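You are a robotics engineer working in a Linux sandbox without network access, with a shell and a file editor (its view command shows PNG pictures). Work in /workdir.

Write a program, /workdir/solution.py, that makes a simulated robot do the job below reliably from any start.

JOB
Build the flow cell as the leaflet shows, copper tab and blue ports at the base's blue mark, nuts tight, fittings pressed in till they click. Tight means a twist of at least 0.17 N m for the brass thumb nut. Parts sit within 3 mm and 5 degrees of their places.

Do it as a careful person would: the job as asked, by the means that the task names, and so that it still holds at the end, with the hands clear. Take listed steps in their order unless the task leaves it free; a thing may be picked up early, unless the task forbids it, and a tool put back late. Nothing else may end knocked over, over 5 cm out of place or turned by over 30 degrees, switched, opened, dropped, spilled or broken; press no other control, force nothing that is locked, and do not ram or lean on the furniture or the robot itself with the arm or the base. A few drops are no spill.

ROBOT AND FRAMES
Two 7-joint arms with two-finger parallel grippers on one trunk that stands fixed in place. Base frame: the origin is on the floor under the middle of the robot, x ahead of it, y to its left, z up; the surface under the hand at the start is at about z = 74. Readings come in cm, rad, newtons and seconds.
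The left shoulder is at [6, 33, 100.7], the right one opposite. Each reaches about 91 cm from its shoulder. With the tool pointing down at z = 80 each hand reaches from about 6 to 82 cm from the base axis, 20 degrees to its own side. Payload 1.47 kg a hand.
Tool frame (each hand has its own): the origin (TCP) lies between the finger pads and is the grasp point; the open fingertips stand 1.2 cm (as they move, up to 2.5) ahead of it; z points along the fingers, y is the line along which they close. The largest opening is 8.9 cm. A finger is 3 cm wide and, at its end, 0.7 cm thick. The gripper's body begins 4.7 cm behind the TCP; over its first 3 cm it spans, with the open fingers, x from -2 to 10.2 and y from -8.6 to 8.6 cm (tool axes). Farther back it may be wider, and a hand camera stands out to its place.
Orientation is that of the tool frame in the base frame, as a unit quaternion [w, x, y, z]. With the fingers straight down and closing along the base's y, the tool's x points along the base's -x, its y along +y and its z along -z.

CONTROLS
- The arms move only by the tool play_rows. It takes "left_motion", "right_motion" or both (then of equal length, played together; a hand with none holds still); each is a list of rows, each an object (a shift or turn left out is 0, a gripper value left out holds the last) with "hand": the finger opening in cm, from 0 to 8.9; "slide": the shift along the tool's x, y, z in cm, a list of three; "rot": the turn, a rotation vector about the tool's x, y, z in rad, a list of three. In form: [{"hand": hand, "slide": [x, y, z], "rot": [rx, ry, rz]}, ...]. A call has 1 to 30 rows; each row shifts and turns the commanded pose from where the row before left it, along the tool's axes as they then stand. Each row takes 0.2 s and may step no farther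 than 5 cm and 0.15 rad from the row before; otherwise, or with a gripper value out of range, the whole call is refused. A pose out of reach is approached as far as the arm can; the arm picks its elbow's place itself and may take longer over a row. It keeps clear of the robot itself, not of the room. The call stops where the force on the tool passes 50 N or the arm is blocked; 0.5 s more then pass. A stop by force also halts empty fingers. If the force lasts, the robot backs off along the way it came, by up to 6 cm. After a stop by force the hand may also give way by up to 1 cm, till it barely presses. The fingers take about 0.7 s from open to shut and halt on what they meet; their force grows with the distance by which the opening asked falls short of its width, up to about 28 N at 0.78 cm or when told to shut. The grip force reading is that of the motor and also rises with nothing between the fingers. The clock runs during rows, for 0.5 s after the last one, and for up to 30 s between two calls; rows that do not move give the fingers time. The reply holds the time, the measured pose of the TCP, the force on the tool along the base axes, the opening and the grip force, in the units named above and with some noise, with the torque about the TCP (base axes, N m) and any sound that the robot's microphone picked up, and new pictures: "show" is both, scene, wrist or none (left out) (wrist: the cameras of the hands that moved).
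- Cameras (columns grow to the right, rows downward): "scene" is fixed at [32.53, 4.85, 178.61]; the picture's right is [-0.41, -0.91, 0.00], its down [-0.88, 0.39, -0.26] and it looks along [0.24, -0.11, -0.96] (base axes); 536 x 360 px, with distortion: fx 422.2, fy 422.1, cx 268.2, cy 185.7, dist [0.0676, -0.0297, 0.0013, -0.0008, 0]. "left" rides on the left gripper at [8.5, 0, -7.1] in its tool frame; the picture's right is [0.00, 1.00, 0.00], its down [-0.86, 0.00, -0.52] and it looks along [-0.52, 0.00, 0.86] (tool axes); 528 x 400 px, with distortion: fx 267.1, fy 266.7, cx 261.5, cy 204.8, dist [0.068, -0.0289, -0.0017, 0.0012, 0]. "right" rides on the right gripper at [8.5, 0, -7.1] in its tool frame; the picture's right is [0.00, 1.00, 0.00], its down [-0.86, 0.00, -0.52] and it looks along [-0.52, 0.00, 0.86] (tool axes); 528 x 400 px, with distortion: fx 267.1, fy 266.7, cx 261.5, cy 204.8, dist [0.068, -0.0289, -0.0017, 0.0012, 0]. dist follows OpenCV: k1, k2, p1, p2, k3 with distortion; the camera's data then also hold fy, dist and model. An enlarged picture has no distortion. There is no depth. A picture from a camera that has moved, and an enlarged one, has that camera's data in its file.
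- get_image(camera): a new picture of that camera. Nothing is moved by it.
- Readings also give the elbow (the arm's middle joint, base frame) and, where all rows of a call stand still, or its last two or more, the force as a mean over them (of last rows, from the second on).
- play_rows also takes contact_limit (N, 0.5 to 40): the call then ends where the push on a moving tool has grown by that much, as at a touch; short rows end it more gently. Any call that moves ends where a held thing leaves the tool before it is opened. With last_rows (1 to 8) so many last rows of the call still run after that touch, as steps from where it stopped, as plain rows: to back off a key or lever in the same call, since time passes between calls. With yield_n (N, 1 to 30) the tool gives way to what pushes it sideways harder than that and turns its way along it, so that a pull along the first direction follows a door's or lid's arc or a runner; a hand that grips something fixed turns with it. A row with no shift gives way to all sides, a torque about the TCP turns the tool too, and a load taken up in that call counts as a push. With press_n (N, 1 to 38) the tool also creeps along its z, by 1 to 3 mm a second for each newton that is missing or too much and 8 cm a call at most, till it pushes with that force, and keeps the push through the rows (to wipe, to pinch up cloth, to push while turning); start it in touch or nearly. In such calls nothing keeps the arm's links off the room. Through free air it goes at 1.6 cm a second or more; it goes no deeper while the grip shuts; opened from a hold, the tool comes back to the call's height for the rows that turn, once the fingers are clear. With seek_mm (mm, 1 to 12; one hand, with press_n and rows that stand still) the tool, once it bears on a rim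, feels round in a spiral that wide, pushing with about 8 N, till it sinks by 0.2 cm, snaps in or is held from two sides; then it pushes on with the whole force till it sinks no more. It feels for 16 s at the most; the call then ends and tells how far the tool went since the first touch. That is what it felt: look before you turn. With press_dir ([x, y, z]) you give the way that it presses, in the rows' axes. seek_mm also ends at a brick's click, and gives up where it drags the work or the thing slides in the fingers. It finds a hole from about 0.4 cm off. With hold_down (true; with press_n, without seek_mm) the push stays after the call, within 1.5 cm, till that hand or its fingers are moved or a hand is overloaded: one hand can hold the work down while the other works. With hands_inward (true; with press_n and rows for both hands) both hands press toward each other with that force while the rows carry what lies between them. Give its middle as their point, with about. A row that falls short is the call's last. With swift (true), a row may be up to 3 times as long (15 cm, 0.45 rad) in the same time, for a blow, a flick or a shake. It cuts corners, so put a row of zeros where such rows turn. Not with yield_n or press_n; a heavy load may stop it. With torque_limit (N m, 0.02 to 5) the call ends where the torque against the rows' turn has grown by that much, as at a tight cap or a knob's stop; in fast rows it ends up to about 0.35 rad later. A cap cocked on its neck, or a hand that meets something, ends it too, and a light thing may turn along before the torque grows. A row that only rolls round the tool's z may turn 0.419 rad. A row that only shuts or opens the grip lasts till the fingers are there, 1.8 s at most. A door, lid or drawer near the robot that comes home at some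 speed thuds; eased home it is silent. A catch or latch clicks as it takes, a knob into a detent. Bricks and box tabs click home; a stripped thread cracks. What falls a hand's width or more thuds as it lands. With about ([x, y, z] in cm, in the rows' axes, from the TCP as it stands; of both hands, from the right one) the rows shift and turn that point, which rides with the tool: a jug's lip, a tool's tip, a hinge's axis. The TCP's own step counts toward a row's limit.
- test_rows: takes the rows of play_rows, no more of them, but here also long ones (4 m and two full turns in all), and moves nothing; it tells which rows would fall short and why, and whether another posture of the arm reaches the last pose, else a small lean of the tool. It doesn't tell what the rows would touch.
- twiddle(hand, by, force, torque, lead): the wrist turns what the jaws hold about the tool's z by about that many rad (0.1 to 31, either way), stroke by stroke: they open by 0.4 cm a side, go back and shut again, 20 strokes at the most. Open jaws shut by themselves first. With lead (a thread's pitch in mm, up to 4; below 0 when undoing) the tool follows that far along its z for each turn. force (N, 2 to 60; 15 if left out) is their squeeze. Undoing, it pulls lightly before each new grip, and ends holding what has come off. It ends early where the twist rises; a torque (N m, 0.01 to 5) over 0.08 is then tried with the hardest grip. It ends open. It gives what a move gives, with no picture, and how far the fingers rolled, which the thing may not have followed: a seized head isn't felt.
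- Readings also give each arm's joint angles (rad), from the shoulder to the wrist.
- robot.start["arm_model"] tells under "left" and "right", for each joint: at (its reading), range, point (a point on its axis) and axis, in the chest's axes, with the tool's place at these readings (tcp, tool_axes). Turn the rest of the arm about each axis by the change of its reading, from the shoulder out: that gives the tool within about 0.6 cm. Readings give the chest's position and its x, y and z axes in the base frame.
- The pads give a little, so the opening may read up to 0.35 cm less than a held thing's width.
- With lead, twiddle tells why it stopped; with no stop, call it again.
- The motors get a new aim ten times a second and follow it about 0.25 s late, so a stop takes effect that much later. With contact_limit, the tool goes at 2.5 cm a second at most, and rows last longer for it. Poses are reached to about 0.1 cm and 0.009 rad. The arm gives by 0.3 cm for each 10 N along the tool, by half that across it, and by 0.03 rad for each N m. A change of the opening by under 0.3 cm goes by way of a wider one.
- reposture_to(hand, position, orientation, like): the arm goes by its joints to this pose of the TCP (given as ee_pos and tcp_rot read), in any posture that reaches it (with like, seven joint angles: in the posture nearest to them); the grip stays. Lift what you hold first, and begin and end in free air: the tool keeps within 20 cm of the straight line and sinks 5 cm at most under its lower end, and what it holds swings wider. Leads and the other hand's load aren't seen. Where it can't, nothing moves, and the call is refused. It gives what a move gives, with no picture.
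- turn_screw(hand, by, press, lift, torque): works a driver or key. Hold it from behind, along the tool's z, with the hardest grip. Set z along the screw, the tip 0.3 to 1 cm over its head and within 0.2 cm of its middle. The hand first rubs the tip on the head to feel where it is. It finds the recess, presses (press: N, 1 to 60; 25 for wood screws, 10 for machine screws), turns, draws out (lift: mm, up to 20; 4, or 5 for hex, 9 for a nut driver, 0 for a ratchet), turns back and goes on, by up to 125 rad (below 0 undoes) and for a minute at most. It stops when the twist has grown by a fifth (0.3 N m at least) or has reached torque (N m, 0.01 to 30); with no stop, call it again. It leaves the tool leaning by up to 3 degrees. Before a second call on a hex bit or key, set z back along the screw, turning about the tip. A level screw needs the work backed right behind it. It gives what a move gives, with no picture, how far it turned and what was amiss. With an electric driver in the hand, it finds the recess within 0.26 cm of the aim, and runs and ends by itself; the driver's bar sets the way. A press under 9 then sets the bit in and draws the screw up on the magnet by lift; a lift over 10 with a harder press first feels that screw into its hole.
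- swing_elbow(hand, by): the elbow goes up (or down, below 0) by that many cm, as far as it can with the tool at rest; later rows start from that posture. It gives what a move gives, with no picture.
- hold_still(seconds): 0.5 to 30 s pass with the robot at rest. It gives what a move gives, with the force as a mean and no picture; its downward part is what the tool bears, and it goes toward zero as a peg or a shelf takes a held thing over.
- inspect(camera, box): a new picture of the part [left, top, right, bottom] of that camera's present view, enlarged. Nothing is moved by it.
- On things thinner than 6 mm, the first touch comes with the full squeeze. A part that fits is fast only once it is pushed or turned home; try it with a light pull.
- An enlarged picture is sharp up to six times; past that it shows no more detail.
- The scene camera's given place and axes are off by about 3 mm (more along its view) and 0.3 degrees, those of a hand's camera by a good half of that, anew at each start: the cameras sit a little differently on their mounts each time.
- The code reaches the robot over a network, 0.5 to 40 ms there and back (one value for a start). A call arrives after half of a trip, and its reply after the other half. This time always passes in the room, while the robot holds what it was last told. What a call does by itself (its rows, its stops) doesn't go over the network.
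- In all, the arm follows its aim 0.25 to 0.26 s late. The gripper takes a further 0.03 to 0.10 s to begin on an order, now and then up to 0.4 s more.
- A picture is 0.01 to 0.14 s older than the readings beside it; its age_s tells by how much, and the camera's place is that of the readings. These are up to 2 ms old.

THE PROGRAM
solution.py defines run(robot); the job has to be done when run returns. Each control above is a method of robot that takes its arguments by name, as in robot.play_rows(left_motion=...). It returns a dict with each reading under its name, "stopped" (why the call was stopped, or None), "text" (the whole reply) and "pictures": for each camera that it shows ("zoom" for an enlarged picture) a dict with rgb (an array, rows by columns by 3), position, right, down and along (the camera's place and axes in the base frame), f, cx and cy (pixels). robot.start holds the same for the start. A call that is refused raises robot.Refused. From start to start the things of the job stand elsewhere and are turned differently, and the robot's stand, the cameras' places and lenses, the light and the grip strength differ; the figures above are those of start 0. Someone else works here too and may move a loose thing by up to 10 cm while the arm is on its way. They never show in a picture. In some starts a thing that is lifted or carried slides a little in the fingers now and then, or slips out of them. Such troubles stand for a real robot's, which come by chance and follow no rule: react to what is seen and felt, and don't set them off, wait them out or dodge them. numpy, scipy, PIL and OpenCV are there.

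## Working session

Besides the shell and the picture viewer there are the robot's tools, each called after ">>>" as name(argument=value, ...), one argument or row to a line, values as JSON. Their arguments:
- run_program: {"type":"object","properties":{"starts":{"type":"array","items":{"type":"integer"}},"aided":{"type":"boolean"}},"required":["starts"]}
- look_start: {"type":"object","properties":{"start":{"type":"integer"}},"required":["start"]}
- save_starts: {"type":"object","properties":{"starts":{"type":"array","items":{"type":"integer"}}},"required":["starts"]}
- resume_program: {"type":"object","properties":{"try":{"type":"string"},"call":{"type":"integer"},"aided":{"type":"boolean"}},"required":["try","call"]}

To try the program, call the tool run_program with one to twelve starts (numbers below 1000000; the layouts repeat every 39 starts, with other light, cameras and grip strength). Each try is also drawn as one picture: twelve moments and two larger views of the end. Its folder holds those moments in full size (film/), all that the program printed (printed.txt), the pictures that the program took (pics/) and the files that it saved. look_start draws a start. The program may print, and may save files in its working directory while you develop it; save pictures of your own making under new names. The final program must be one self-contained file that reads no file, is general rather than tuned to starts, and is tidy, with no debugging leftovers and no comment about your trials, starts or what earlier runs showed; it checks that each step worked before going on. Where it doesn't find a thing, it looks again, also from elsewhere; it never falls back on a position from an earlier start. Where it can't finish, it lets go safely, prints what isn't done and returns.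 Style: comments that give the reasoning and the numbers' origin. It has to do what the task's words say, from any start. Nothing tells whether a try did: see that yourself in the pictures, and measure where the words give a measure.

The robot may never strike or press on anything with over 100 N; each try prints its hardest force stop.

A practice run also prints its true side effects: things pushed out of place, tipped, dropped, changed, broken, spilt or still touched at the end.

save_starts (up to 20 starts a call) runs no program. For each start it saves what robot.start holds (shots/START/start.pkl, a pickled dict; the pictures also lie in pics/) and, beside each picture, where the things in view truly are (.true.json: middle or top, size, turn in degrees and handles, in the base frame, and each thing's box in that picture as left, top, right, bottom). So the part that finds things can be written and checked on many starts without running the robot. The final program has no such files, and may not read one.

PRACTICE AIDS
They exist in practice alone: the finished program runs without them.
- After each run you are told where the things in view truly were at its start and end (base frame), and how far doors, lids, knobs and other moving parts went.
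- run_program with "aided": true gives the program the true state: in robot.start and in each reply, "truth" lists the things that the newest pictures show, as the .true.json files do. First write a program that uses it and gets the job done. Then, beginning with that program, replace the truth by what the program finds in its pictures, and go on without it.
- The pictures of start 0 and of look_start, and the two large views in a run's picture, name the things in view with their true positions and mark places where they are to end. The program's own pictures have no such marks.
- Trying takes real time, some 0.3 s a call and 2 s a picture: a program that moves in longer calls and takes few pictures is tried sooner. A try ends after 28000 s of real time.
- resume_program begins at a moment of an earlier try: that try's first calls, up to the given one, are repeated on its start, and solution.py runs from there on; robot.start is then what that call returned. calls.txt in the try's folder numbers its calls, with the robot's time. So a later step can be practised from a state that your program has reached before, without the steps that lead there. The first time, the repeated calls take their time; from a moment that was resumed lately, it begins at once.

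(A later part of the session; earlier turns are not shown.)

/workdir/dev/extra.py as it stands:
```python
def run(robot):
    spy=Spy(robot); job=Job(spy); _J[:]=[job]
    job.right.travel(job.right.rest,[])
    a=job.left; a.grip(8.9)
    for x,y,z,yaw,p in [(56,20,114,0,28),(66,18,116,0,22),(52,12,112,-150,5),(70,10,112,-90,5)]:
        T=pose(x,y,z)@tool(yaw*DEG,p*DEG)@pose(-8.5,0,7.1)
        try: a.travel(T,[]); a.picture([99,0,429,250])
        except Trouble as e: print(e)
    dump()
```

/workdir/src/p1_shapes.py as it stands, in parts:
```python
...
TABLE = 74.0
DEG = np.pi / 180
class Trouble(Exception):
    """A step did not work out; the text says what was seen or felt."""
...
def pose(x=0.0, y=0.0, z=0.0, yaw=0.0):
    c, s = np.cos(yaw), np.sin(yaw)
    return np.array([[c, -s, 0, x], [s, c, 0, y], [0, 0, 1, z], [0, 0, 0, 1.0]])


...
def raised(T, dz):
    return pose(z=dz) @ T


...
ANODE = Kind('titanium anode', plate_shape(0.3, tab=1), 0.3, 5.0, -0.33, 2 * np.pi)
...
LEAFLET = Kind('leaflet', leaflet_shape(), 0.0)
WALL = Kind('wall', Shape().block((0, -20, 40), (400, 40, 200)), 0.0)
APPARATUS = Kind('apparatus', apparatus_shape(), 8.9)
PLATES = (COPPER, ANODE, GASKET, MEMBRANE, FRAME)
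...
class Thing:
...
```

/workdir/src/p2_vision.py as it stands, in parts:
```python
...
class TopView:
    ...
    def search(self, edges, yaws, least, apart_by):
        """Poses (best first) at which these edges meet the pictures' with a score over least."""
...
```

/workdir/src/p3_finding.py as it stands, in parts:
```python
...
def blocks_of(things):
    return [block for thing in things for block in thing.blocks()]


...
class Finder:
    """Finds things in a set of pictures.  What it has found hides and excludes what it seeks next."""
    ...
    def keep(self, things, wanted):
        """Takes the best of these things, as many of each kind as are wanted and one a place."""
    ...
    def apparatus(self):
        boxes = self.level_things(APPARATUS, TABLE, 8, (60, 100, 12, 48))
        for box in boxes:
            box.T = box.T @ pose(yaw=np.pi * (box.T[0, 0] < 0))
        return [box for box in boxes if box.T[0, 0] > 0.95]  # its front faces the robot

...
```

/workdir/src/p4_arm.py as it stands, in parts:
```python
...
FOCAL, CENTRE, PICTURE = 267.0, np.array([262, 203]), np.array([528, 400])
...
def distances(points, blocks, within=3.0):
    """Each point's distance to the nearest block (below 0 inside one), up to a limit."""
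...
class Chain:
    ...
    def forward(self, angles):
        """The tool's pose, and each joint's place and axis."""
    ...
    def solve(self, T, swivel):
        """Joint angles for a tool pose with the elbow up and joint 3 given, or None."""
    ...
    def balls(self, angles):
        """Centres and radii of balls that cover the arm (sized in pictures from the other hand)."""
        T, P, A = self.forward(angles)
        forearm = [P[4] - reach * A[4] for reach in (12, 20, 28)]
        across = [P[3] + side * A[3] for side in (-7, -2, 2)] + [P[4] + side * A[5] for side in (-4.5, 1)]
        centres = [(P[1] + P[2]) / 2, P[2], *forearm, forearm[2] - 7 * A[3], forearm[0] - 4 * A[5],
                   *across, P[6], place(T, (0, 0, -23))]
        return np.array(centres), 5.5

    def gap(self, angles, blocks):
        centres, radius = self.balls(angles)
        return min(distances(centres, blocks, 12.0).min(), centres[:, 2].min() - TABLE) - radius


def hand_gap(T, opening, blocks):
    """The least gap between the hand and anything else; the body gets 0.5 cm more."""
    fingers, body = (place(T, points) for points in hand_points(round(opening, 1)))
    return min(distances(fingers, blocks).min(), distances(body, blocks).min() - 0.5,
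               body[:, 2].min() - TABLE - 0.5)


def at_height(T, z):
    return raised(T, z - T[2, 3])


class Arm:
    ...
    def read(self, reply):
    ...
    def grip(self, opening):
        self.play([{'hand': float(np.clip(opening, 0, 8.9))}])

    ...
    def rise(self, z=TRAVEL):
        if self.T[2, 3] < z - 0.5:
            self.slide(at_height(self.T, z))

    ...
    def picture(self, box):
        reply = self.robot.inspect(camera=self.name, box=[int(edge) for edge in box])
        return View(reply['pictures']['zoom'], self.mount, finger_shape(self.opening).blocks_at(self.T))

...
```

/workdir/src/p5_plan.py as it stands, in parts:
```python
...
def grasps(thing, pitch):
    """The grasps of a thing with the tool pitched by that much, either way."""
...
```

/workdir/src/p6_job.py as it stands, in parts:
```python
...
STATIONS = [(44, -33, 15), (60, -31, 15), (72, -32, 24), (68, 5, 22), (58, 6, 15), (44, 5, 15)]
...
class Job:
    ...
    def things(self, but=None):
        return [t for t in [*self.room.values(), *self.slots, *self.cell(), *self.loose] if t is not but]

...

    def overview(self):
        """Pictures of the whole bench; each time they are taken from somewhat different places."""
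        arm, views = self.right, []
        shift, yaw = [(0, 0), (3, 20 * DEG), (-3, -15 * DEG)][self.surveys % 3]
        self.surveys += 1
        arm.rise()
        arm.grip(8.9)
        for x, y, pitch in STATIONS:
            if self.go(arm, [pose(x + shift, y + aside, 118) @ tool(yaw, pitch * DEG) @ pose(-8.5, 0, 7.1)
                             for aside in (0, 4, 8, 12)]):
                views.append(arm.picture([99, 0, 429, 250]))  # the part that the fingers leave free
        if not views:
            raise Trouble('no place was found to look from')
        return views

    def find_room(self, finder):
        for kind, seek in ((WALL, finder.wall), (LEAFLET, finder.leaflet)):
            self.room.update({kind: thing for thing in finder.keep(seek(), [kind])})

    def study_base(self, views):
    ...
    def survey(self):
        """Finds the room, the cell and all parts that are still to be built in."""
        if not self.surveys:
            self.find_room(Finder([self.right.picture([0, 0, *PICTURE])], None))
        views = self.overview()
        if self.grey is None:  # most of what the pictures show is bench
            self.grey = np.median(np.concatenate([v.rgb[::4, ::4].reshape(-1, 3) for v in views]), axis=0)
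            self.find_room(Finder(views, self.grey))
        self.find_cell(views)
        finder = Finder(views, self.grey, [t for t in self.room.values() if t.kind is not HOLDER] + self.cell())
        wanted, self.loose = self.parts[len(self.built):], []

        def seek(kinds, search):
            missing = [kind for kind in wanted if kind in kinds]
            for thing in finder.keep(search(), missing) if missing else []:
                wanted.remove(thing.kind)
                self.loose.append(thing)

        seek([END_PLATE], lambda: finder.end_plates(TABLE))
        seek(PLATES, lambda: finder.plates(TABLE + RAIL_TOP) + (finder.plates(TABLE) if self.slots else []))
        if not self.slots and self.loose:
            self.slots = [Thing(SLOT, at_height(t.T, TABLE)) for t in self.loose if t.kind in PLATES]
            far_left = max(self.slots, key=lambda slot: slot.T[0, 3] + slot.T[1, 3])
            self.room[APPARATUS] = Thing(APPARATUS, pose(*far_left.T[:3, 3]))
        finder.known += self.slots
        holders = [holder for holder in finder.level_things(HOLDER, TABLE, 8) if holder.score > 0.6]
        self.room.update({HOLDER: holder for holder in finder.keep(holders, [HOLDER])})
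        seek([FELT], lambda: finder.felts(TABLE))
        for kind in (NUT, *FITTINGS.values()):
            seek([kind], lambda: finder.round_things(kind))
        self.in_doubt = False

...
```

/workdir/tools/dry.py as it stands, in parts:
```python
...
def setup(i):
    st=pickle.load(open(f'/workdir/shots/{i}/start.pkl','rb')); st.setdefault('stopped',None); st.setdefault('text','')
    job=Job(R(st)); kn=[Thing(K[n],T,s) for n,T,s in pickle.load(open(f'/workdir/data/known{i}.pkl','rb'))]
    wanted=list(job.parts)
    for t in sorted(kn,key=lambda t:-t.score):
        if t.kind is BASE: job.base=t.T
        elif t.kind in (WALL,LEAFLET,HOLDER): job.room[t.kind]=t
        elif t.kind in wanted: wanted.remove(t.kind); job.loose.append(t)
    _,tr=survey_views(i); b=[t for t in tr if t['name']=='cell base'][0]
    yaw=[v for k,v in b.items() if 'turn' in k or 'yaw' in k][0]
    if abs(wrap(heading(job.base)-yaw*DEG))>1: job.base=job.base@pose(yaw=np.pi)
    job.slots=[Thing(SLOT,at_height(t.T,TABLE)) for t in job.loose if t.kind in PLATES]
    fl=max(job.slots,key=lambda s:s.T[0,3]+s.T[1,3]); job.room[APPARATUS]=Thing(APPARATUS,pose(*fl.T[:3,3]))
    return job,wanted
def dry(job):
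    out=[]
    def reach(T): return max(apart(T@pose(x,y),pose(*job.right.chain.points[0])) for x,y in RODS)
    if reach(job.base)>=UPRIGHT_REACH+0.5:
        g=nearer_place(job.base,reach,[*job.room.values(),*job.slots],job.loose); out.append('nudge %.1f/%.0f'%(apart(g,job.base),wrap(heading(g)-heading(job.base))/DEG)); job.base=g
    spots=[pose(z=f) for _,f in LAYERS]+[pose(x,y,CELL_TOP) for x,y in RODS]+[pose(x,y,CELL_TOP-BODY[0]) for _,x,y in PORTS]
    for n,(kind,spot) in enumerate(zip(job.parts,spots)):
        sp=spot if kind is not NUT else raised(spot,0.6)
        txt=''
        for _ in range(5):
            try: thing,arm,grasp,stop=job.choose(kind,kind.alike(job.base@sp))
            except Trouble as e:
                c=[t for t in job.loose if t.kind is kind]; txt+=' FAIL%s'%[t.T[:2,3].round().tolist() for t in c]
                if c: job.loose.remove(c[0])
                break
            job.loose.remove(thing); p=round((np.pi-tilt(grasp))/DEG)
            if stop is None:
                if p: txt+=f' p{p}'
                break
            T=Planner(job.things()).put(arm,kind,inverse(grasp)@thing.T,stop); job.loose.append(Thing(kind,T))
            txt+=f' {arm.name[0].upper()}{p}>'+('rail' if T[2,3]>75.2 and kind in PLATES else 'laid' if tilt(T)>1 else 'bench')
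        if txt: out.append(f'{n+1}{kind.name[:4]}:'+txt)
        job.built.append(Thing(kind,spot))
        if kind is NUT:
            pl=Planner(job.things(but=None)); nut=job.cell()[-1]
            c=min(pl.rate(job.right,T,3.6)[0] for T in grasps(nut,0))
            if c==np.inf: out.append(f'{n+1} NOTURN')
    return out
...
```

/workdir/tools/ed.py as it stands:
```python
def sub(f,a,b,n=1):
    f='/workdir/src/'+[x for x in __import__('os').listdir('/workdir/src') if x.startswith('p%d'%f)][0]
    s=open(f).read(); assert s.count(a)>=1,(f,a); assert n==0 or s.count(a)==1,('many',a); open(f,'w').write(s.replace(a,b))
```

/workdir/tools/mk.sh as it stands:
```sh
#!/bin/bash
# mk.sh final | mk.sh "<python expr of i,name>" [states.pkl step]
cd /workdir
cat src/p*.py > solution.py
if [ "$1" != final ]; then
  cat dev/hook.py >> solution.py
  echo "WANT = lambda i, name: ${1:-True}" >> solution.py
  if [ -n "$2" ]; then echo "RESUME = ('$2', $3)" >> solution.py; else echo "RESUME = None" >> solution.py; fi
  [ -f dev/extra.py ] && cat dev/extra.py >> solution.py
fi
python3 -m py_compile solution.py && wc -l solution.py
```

```bash
cd /workdir; rm dev/extra.py; cat > /tmp/ed4.py <<'E'
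exec(open('/workdir/tools/ed.py').read())
sub(3,"return [box for box in boxes if box.T[0, 0] > 0.95]  # its front faces the robot","return [box for box in boxes if box.score > 0.6 and box.T[0, 0] > 0.95]  # it faces the robot")
sub(6,'''            far_left = max(self.slots, key=lambda slot: slot.T[0, 3] + slot.T[1, 3])
            self.room[APPARATUS] = Thing(APPARATUS, pose(*far_left.T[:3, 3]))
''','')
sub(6,'''        if not self.surveys:
            self.find_room(Finder([self.right.picture([0, 0, *PICTURE])], None))
        views = self.overview()
        if self.grey is None:  # most of what the pictures show is bench
            self.grey = np.median(np.concatenate([v.rgb[::4, ::4].reshape(-1, 3) for v in views]), axis=0)
            self.find_room(Finder(views, self.grey))
''','''        views = self.overview(self.right, STATIONS)
        if APPARATUS not in self.room:
            self.grey = np.median(np.concatenate([v.rgb[::4, ::4].reshape(-1, 3) for v in views]), axis=0)
            self.find_fixture(WALL, Finder(views, self.grey).wall)
            self.find_fixture(LEAFLET, Finder(views, self.grey).leaflet)
            self.find_fixture(APPARATUS, Finder(self.overview(self.left, [(63, 20, 24)]), self.grey).apparatus)
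''')
sub(6,'''    def find_room(self, finder):
        for kind, seek in ((WALL, finder.wall), (LEAFLET, finder.leaflet)):
            self.room.update({kind: thing for thing in finder.keep(seek(), [kind])})
''','''    def find_fixture(self, kind, search):
        found = search()
        if not found:
            raise Trouble(f'the {kind.name} was not found')
        self.room[kind] = max(found, key=lambda thing: thing.score)
''')
sub(6,'''    def overview(self):
        """Pictures of the whole bench; each time they are taken from somewhat different places."""
        arm, views = self.right, []
        shift, yaw = [(0, 0), (3, 20 * DEG), (-3, -15 * DEG)][self.surveys % 3]
        self.surveys += 1
        arm.rise()
        arm.grip(8.9)
        for x, y, pitch in STATIONS:
''','''    def overview(self, arm, stations):
        """Pictures from high up; in each survey they are taken from somewhat different places."""
        views, (shift, yaw) = [], [(-3, -15 * DEG), (0, 0), (3, 20 * DEG)][self.surveys % 3]
        arm.rise()
        arm.grip(8.9)
        for x, y, pitch in stations:
''')
sub(6,'''        views = self.overview(self.right, STATIONS)
''','''        self.surveys += 1
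        views = self.overview(self.right, STATIONS)
''')
sub(6,"            self.grey = np.median(","            # Most of what the pictures show is bench.\n            self.grey = np.median(")
s=open('/workdir/tools/dry.py').read()
s=s.replace("Thing(APPARATUS,pose(*fl.T[:3,3]))","Thing(APPARATUS,pose(fl.T[0,3]-2.5+5.15,job.room[WALL].T[1,3]+78.2+3.4,TABLE))")
s=s.replace("        sp=spot if","        if ONLY and n+1 not in ONLY:\n            job.built.append(Thing(kind,spot)); c=[t for t in job.loose if t.kind is kind]; job.loose.remove(c[0]); continue\n        sp=spot if")
s=s.replace("def dry(job):","import os\nONLY=eval(os.environ.get('ONLY','None'))\ndef dry(job):")
open('/workdir/tools/dry.py','w').write(s)
E
python3 /tmp/ed4.py; export ONLY="[10]" OMP_NUM_THREADS=1; (python3 tools/dry.py 0 1 2 3 4 5 6 7 8 9 > /tmp/d1 2>&1 & python3 tools/dry.py 10 11 12 13 14 15 16 17 18 19 > /tmp/d2 2>&1; wait); cat /tmp/d1 /tmp/d2
```

```text
0 2s  10tita: R32>rail
1 2s  10tita: L8>rail
2 7s  10tita: L24>rail
3 2s  10tita: L8>rail
4 1s  10tita: L0>rail
5 2s  10tita: R45>rail
6 4s  nudge 4.1/24 | 10tita: R45>rail
7 5s  10tita: R32>rail
8 7s  nudge 2.1/0 | 10tita: R45>rail
9 3s  10tita: FAIL[[74.0, 22.0]]
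10 4s  10tita: L0>rail
11 9s  nudge 2.1/0 | 10tita: R45>rail
12 1s  10tita: R24>rail
13 7s  10tita: L24>rail
14 1s  10tita: L0>rail
15 2s  10tita: L16>rail
16 2s  10tita: L16>rail
17 2s  10tita: L0>rail
18 3s  10tita: FAIL[[77.0, 17.0]]
19 1s  10tita: L0>rail
```

```bash
cd /workdir; cat > /tmp/v.py <<'E'
exec(open('/workdir/tools/dry.py').read().split("if __name__")[0])
for i in (9,18):
    job,_=setup(i); an=[t for t in job.loose if t.kind is ANODE][0]; job.loose=[t for t in job.loose if t.kind not in PLATES]
    print(i,an.T[:2,3],job.room[APPARATUS].T[:2,3]-[5.15,3.4],job.room[LEAFLET].T[:2,3])
    bl=blocks_of(job.things())
    for p in (8,16,24,32,45,55):
        for T in grasps(an,p*DEG):
            if T[0,2]<0 or T[0,0]<0: continue
            o=[]
            for arm in (job.left,job.right):
                qs=[[arm.chain.solve(S,s) for S in (T,at_height(T,90))] for s in (0,-.5,.5,-1,1)]
                o.append([round(min(arm.chain.gap(a,bl) for a in q),1) if all(a is not None for a in q) else None for q in qs])
            print(p,T[0,3].round(1),'hand',[round(float(hand_gap(raised(T,dz),6.3,bl)),2) for dz in (0,1,2.5,5,9)],*[[float(x) if x is not None else None for x in a] for a in o])
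E
python3 /tmp/v.py
```

```text
9 [73.744 22.041] [71.244 29.4  ] [79.519 -9.05 ]
8 73.5 hand [-0.52, -0.52, 0.39, 1.75, 1.75] [-3.2, -0.4, -1.4, -0.0, -1.3] [None, None, None, None, None]
16 73.8 hand [-0.53, -0.52, 0.34, 1.79, 1.89] [-1.3, -0.9, -0.1, -1.2, 0.1] [None, None, None, None, None]
24 73.8 hand [-0.53, -0.53, 0.18, 1.9, 2.25] [-4.4, -4.8, -2.0, -3.0, 1.4] [None, None, None, None, None]
24 72.6 hand [-0.53, -0.52, 0.38, 2.48, 2.5] [-4.6, -5.3, -2.5, -3.2, 2.5] [None, None, None, None, None]
24 75.0 hand [-0.52, -0.51, 0.18, 1.19, 1.19] [-4.4, -4.9, -1.0, -2.6, 0.4] [None, None, None, None, None]
32 73.6 hand [-0.53, -0.53, -0.09, 2.39, 2.5] [None, None, -4.0, -5.2, 1.5] [None, None, None, None, None]
32 72.4 hand [-0.13, -0.13, 0.5, 2.5, 2.5] [None, None, -3.4, -4.6, 1.4] [None, None, None, None, None]
32 74.8 hand [-0.53, -0.52, -0.09, 1.82, 1.82] [None, None, -4.0, -4.5, 1.4] [None, None, None, None, None]
45 73.2 hand [-0.27, -0.27, 0.01, 1.91, 2.5] [None, None, None, -9.2, -0.0] [None, None, None, None, None]
45 72.0 hand [0.51, 0.93, 0.97, 2.5, 2.5] [None, None, None, -6.8, -2.3] [None, None, None, None, None]
45 74.4 hand [-0.53, -0.53, -0.48, 1.77, 2.5] [None, None, None, -11.8, 1.6] [None, None, None, None, None]
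55 72.9 hand [0.48, 0.48, 0.48, 1.7, 2.5] [-20.4, -20.5, -16.7, -11.8, -6.0] [None, None, None, None, None]
55 71.7 hand [0.4, 1.23, 1.68, 2.5, 2.5] [-20.6, -20.8, -17.1, -12.3, -6.5] [None, None, None, None, None]
55 74.1 hand [-0.53, -0.53, -0.52, 1.12, 2.5] [-20.1, -20.2, -16.1, -11.3, -5.6] [None, None, None, None, None]
18 [76.622 17.052] [74.122 24.   ] [ 84.06  -15.195]
8 76.3 hand [-0.97, -0.96, 0.39, 1.43, 1.45] [-2.3, -0.7, -0.7, 1.9, 0.0] [None, None, None, None, None]
16 76.7 hand [-0.98, -0.96, 0.34, 1.44, 1.54] [-0.7, 0.5, 0.8, -0.6, 1.4] [None, None, None, None, None]
24 76.6 hand [-0.98, -0.97, 0.18, 1.5, 1.85] [-3.0, -4.2, 0.1, -1.5, 2.6] [None, None, None, None, None]
24 75.4 hand [-0.98, -0.75, 0.32, 2.08, 2.5] [-3.4, -4.2, -0.8, -2.3, 3.6] [None, None, None, None, None]
24 77.8 hand [-0.95, -0.93, 0.18, 0.97, 0.97] [-2.1, -2.7, 1.2, -0.7, 1.6] [None, None, None, None, None]
32 76.5 hand [-0.98, -0.97, -0.09, 1.95, 2.38] [None, None, -3.0, -4.4, 2.9] [None, None, None, None, None]
32 75.3 hand [-0.35, -0.35, 0.37, 2.05, 2.5] [None, None, -2.8, -4.3, 2.6] [None, None, None, None, None]
32 77.7 hand [-0.98, -0.97, -0.09, 1.49, 1.6] [None, -6.4, -2.6, -3.3, 2.6] [None, None, None, None, None]
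45 76.1 hand [-0.49, -0.49, 0.01, 1.79, 2.5] [None, None, -3.6, -7.3, 3.2] [None, None, None, None, None]
45 74.9 hand [0.51, 0.71, 0.76, 2.03, 2.5] [None, None, -3.7, -7.4, 2.4] [None, None, None, None, None]
45 77.3 hand [-0.98, -0.97, -0.7, 1.77, 2.29] [None, None, -4.4, -7.2, 4.1] [None, None, None, None, None]
55 75.8 hand [0.25, 0.25, 0.25, 1.54, 2.5] [None, -19.6, -4.8, -10.0, -3.9] [None, None, None, None, None]
55 74.6 hand [0.4, 1.23, 1.45, 2.05, 2.5] [None, -20.0, -5.1, -10.6, -4.6] [None, None, None, None, None]
55 77.0 hand [-0.95, -0.95, -0.54, 1.12, 2.5] [None, -19.2, -4.4, -9.3, -3.2] [None, None, None, None, None]
```

```bash
cd /workdir; cat > /tmp/v.py <<'E'
exec(open('/workdir/tools/dry.py').read().split("if __name__")[0])
job,_=setup(9); an=[t for t in job.loose if t.kind is ANODE][0]; job.loose=[t for t in job.loose if t.kind not in PLATES]
bl=blocks_of(job.things()); arm=job.left
for p in (8,24,45):
    T=[T for T in grasps(an,p*DEG) if T[0,2]>0 and T[0,0]>0][0]
    for s in (0,1,1.5):
        for S in (T,at_height(T,90)):
            q=arm.chain.solve(S,s)
            if q is None: print(p,s,None); continue
            c,r=arm.chain.balls(q); d=np.minimum(distances(c,bl,12.0),c[:,2]-TABLE); k=d.argmin()
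            print(p,s,q.round(2),k,c[k].round(0),(d[k]-r).round(1),'elbow',c[1].round(0))
print(arm.chain.limits.T)
E
python3 /tmp/v.py
```

```text
8 0 [ 0.17  0.86  0.    1.37 -0.03  0.77  0.17] 5 [83. 13. 84.] -3.2 elbow [ 28.  29. 120.]
8 0 [ 0.17  0.7   0.    1.27 -0.02  1.03  0.16] 5 [ 87.  12. 102.] 3.6 elbow [ 25.  30. 123.]
8 1 [-0.44  1.16  1.    1.3  -1.07  1.08  0.64] 4 [85. 12. 91.] -1.3 elbow [ 30.  44. 112.]
8 1 [-0.41  0.95  1.    1.23 -0.85  1.23  0.54] 4 [ 87.  12. 107.] 6.2 elbow [ 28.  43. 118.]
8 1.5 [-0.56  1.5   1.5   1.28 -1.58  1.42  0.71] 12 [71. 22. 92.] 3.1 elbow [ 31.  48. 103.]
8 1.5 [-2.29 -1.36  1.5   1.19  1.45  1.58 -0.37] 0 [ 15.  22. 104.] 6.5 elbow [ 25.  11. 107.]
24 0 [ 0.16  0.75  0.    1.69 -0.2   0.29  0.32] 4 [75. 22. 76.] -4.4 elbow [ 26.  30. 122.]
24 0 [ 0.17  0.53  0.    1.66 -0.12  0.54  0.24] 4 [79. 20. 93.] 3.9 elbow [ 21.  30. 126.]
24 1 [-0.58  1.09  1.    1.58 -1.41  0.77  0.93] 4 [78. 12. 85.] 1.4 elbow [ 28.  47. 114.]
24 1 [-0.58  0.81  1.    1.59 -1.04  0.82  0.74] 0 [ 15.  39. 111.] 6.5 elbow [ 24.  45. 121.]
24 1.5 [-2.04 -1.73  1.5   1.6   1.93  1.28 -0.52] 5 [82. 33. 93.] -1.3 elbow [19.  7. 96.]
24 1.5 [-0.73  1.23  1.5   1.56 -1.54  1.22  0.85] 0 [ 16.  42. 106.] 6.5 elbow [ 27.  51. 110.]
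45 0 [ 0.28  0.79  0.    1.9   0.55 -0.36 -0.33] 4 [62. 17. 65.] -14.4 elbow [ 26.  27. 121.]
45 0 None
45 1 [-0.34  1.15  1.    1.65  1.04 -0.83 -1.48] 4 [67. -6. 80.] -0.0 elbow [ 31.  42. 113.]
45 1 [-0.7   0.75  1.    1.83 -1.72  0.51  1.35] 0 [ 14.  39. 111.] 6.5 elbow [ 21.  46. 122.]
45 1.5 [-0.92  1.76  1.5   1.87 -2.46  1.13  1.1 ] 0 [15. 44. 98.] 6.5 elbow [23. 56. 95.]
45 1.5 [-0.92  1.29  1.5   1.87 -2.04  1.01  1.18] 0 [ 15.  44. 105.] 6.5 elbow [ 23.  55. 109.]
[[-3.054 -2.025 -3.054 -0.052 -3.054 -1.658 -3.054]
 [ 3.054  2.059  3.054  3.159  3.054  3.107  3.054]]
```

```bash
cd /workdir; cat > /tmp/v.py <<'E'
exec(open('/workdir/tools/dry.py').read().split("if __name__")[0])
job,_=setup(9)
for arm in (job.right,job.left):
    T,P,A=arm.chain.forward(np.array([0,0.5,0,1.5,0,1.0,0])); print(arm.name); print(np.c_[P.round(1),A.round(2)]); print(T.round(2)[:3]); print(arm.chain.balls(np.array([0,0.5,0,1.5,0,1.0,0]))[0].round(0).tolist())
E
python3 /tmp/v.py; grep -n "balls" -r tools dev /tmp/*.py | head
```

```text
right
[[  6.   -33.   100.7    0.     0.     1.  ]
 [  6.   -33.   100.7   -0.     1.     0.  ]
 [ 20.   -33.   126.4    0.48   0.     0.88]
 [ 24.6  -33.   123.9   -0.     1.     0.  ]
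 [ 59.   -33.   116.7    0.91   0.    -0.42]
 [ 59.   -33.   116.7   -0.     1.     0.  ]
 [ 67.9  -33.   108.2    0.14   0.    -0.99]]
[[  0.99   0.     0.14  70.01]
 [  0.    -1.     0.   -32.98]
 [  0.14  -0.    -0.99  93.33]]
[[13.0, -33.0, 114.0], [20.0, -33.0, 126.0], [48.0, -33.0, 122.0], [41.0, -33.0, 125.0], [34.0, -33.0, 128.0], [34.0, -40.0, 128.0], [48.0, -37.0, 122.0], [25.0, -40.0, 124.0], [25.0, -35.0, 124.0], [25.0, -31.0, 124.0], [59.0, -37.0, 117.0], [59.0, -32.0, 117.0], [68.0, -33.0, 108.0], [67.0, -33.0, 116.0]]
left
[[  6.    33.   100.7    0.     0.    -1.  ]
 [  6.    33.   100.7   -0.     1.     0.  ]
 [ 20.    33.   126.4   -0.48  -0.    -0.88]
 [ 24.6   33.   123.9    0.     1.     0.  ]
 [ 59.    33.   116.7   -0.91   0.     0.42]
 [ 59.    33.   116.7    0.     1.    -0.  ]
 [ 67.9   33.   108.2   -0.14   0.     0.99]]
[[ 0.99  0.    0.14 70.01]
 [ 0.   -1.   -0.   33.01]
 [ 0.14  0.   -0.99 93.33]]
[[13.0, 33.0, 114.0], [20.0, 33.0, 126.0], [70.0, 33.0, 112.0], [77.0, 33.0, 108.0], [84.0, 33.0, 105.0], [84.0, 26.0, 105.0], [70.0, 29.0, 112.0], [25.0, 26.0, 124.0], [25.0, 31.0, 124.0], [25.0, 35.0, 124.0], [59.0, 29.0, 117.0], [59.0, 34.0, 117.0], [68.0, 33.0, 108.0], [67.0, 33.0, 116.0]]
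/tmp/v.py:4:    T,P,A=arm.chain.forward(np.array([0,0.5,0,1.5,0,1.0,0])); print(arm.name); print(np.c_[P.round(1),A.round(2)]); print(T.round(2)[:3]); print(arm.chain.balls(np.array([0,0.5,0,1.5,0,1.0,0]))[0].round(0).tolist())
```

```bash
cd /workdir; cat > /tmp/ed5.py <<'E'
exec(open('/workdir/tools/ed.py').read())
sub(4,"forearm = [P[4] - reach * A[4] for reach in (12, 20, 28)]","forearm = [P[4] + self.side * reach * A[4] for reach in (12, 20, 28)]  # axes are mirrored")
E
python3 /tmp/ed5.py; export ONLY="[1,2,3,4,5,6,7,8,9,10]" OMP_NUM_THREADS=1; (python3 tools/dry.py 0 1 2 3 4 5 6 7 8 9 > /tmp/d1 2>&1 & python3 tools/dry.py 10 11 12 13 14 15 16 17 18 19 > /tmp/d2 2>&1; wait); cat /tmp/d1 /tmp/d2; tools/mk.sh True
```

```text
0 5s  7gask: p8 | 8flow: p8 | 9gask: L0>rail | 10tita: R32>rail
1 8s  3felt: R45>bench | 7gask: L0>rail | 8flow: p8 | 9gask: L8>rail | 10tita: L0>rail
2 9s  1copp: p8 | 3felt: p8 | 6memb: p8 | 7gask: L0>rail | 8flow: L8>rail | 9gask: L8>rail | 10tita: L0>rail
3 9s  1copp: p8 | 3felt: R16>bench | 6memb: p8 | 7gask: L0>rail | 8flow: L8>rail | 9gask: L0>rail | 10tita: L0>rail
4 7s  4flow: p8 | 6memb: p8 | 7gask: L0>rail | 8flow: L8>rail | 9gask: L8>rail | 10tita: L0>rail
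5 6s  7gask: L0>rail | 8flow: p8 | 9gask: L0>rail | 10tita: R45>rail
6 8s  nudge 4.1/24 | 3felt: p8 | 6memb: p8 | 7gask: L0>rail | 8flow: L8>rail | 9gask: L0>rail | 10tita: L24>rail
7 7s  3felt: R45>bench | 7gask: p8 | 8flow: p8 | 9gask: L0>rail | 10tita: L0>rail
8 13s  nudge 2.1/0 | 3felt: R24>bench | 7gask: L0>rail | 9gask: L0>rail | 10tita: R45>rail
9 8s  1copp: L0>bench | 6memb: L0>rail | 7gask: L0>rail | 8flow: L8>rail | 9gask: L0>rail | 10tita: L45>rail
10 8s  1copp: L0>bench | 6memb: p8 | 7gask: L0>rail | 8flow: L0>rail | 9gask: L0>rail | 10tita: L0>rail
11 15s  nudge 2.1/0 | 6memb: p8 | 7gask: L0>rail | 8flow: L0>rail | 9gask: L0>rail | 10tita: L32>rail
12 3s  8flow: p8 | 9gask: p8 | 10tita: R24>rail
13 6s  1copp: p8 | 6memb: p8 | 7gask: L0>rail | 8flow: p8 | 9gask: L0>rail | 10tita: L0>rail
14 6s  3felt: L32>bench | 7gask: p8 | 8flow: p8 | 9gask: L0>rail | 10tita: L0>rail
15 9s  1copp: L0>bench | 3felt: R16>bench | 6memb: L0>rail | 7gask: L0>rail | 8flow: L8>rail | 9gask: L8>rail | 10tita: L0>rail
16 4s  8flow: p8 | 9gask: L8>rail | 10tita: L0>rail
17 4s  7gask: p8 | 9gask: L0>rail | 10tita: L0>rail
18 10s  1copp: p8 | 6memb: L0>rail | 7gask: L0>rail | 8flow: R24>rail | 9gask: L16>rail | 10tita: L45>rail
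19 5s  7gask: L0>rail | 9gask: L0>rail | 10tita: L0>rail
1711 solution.py
```

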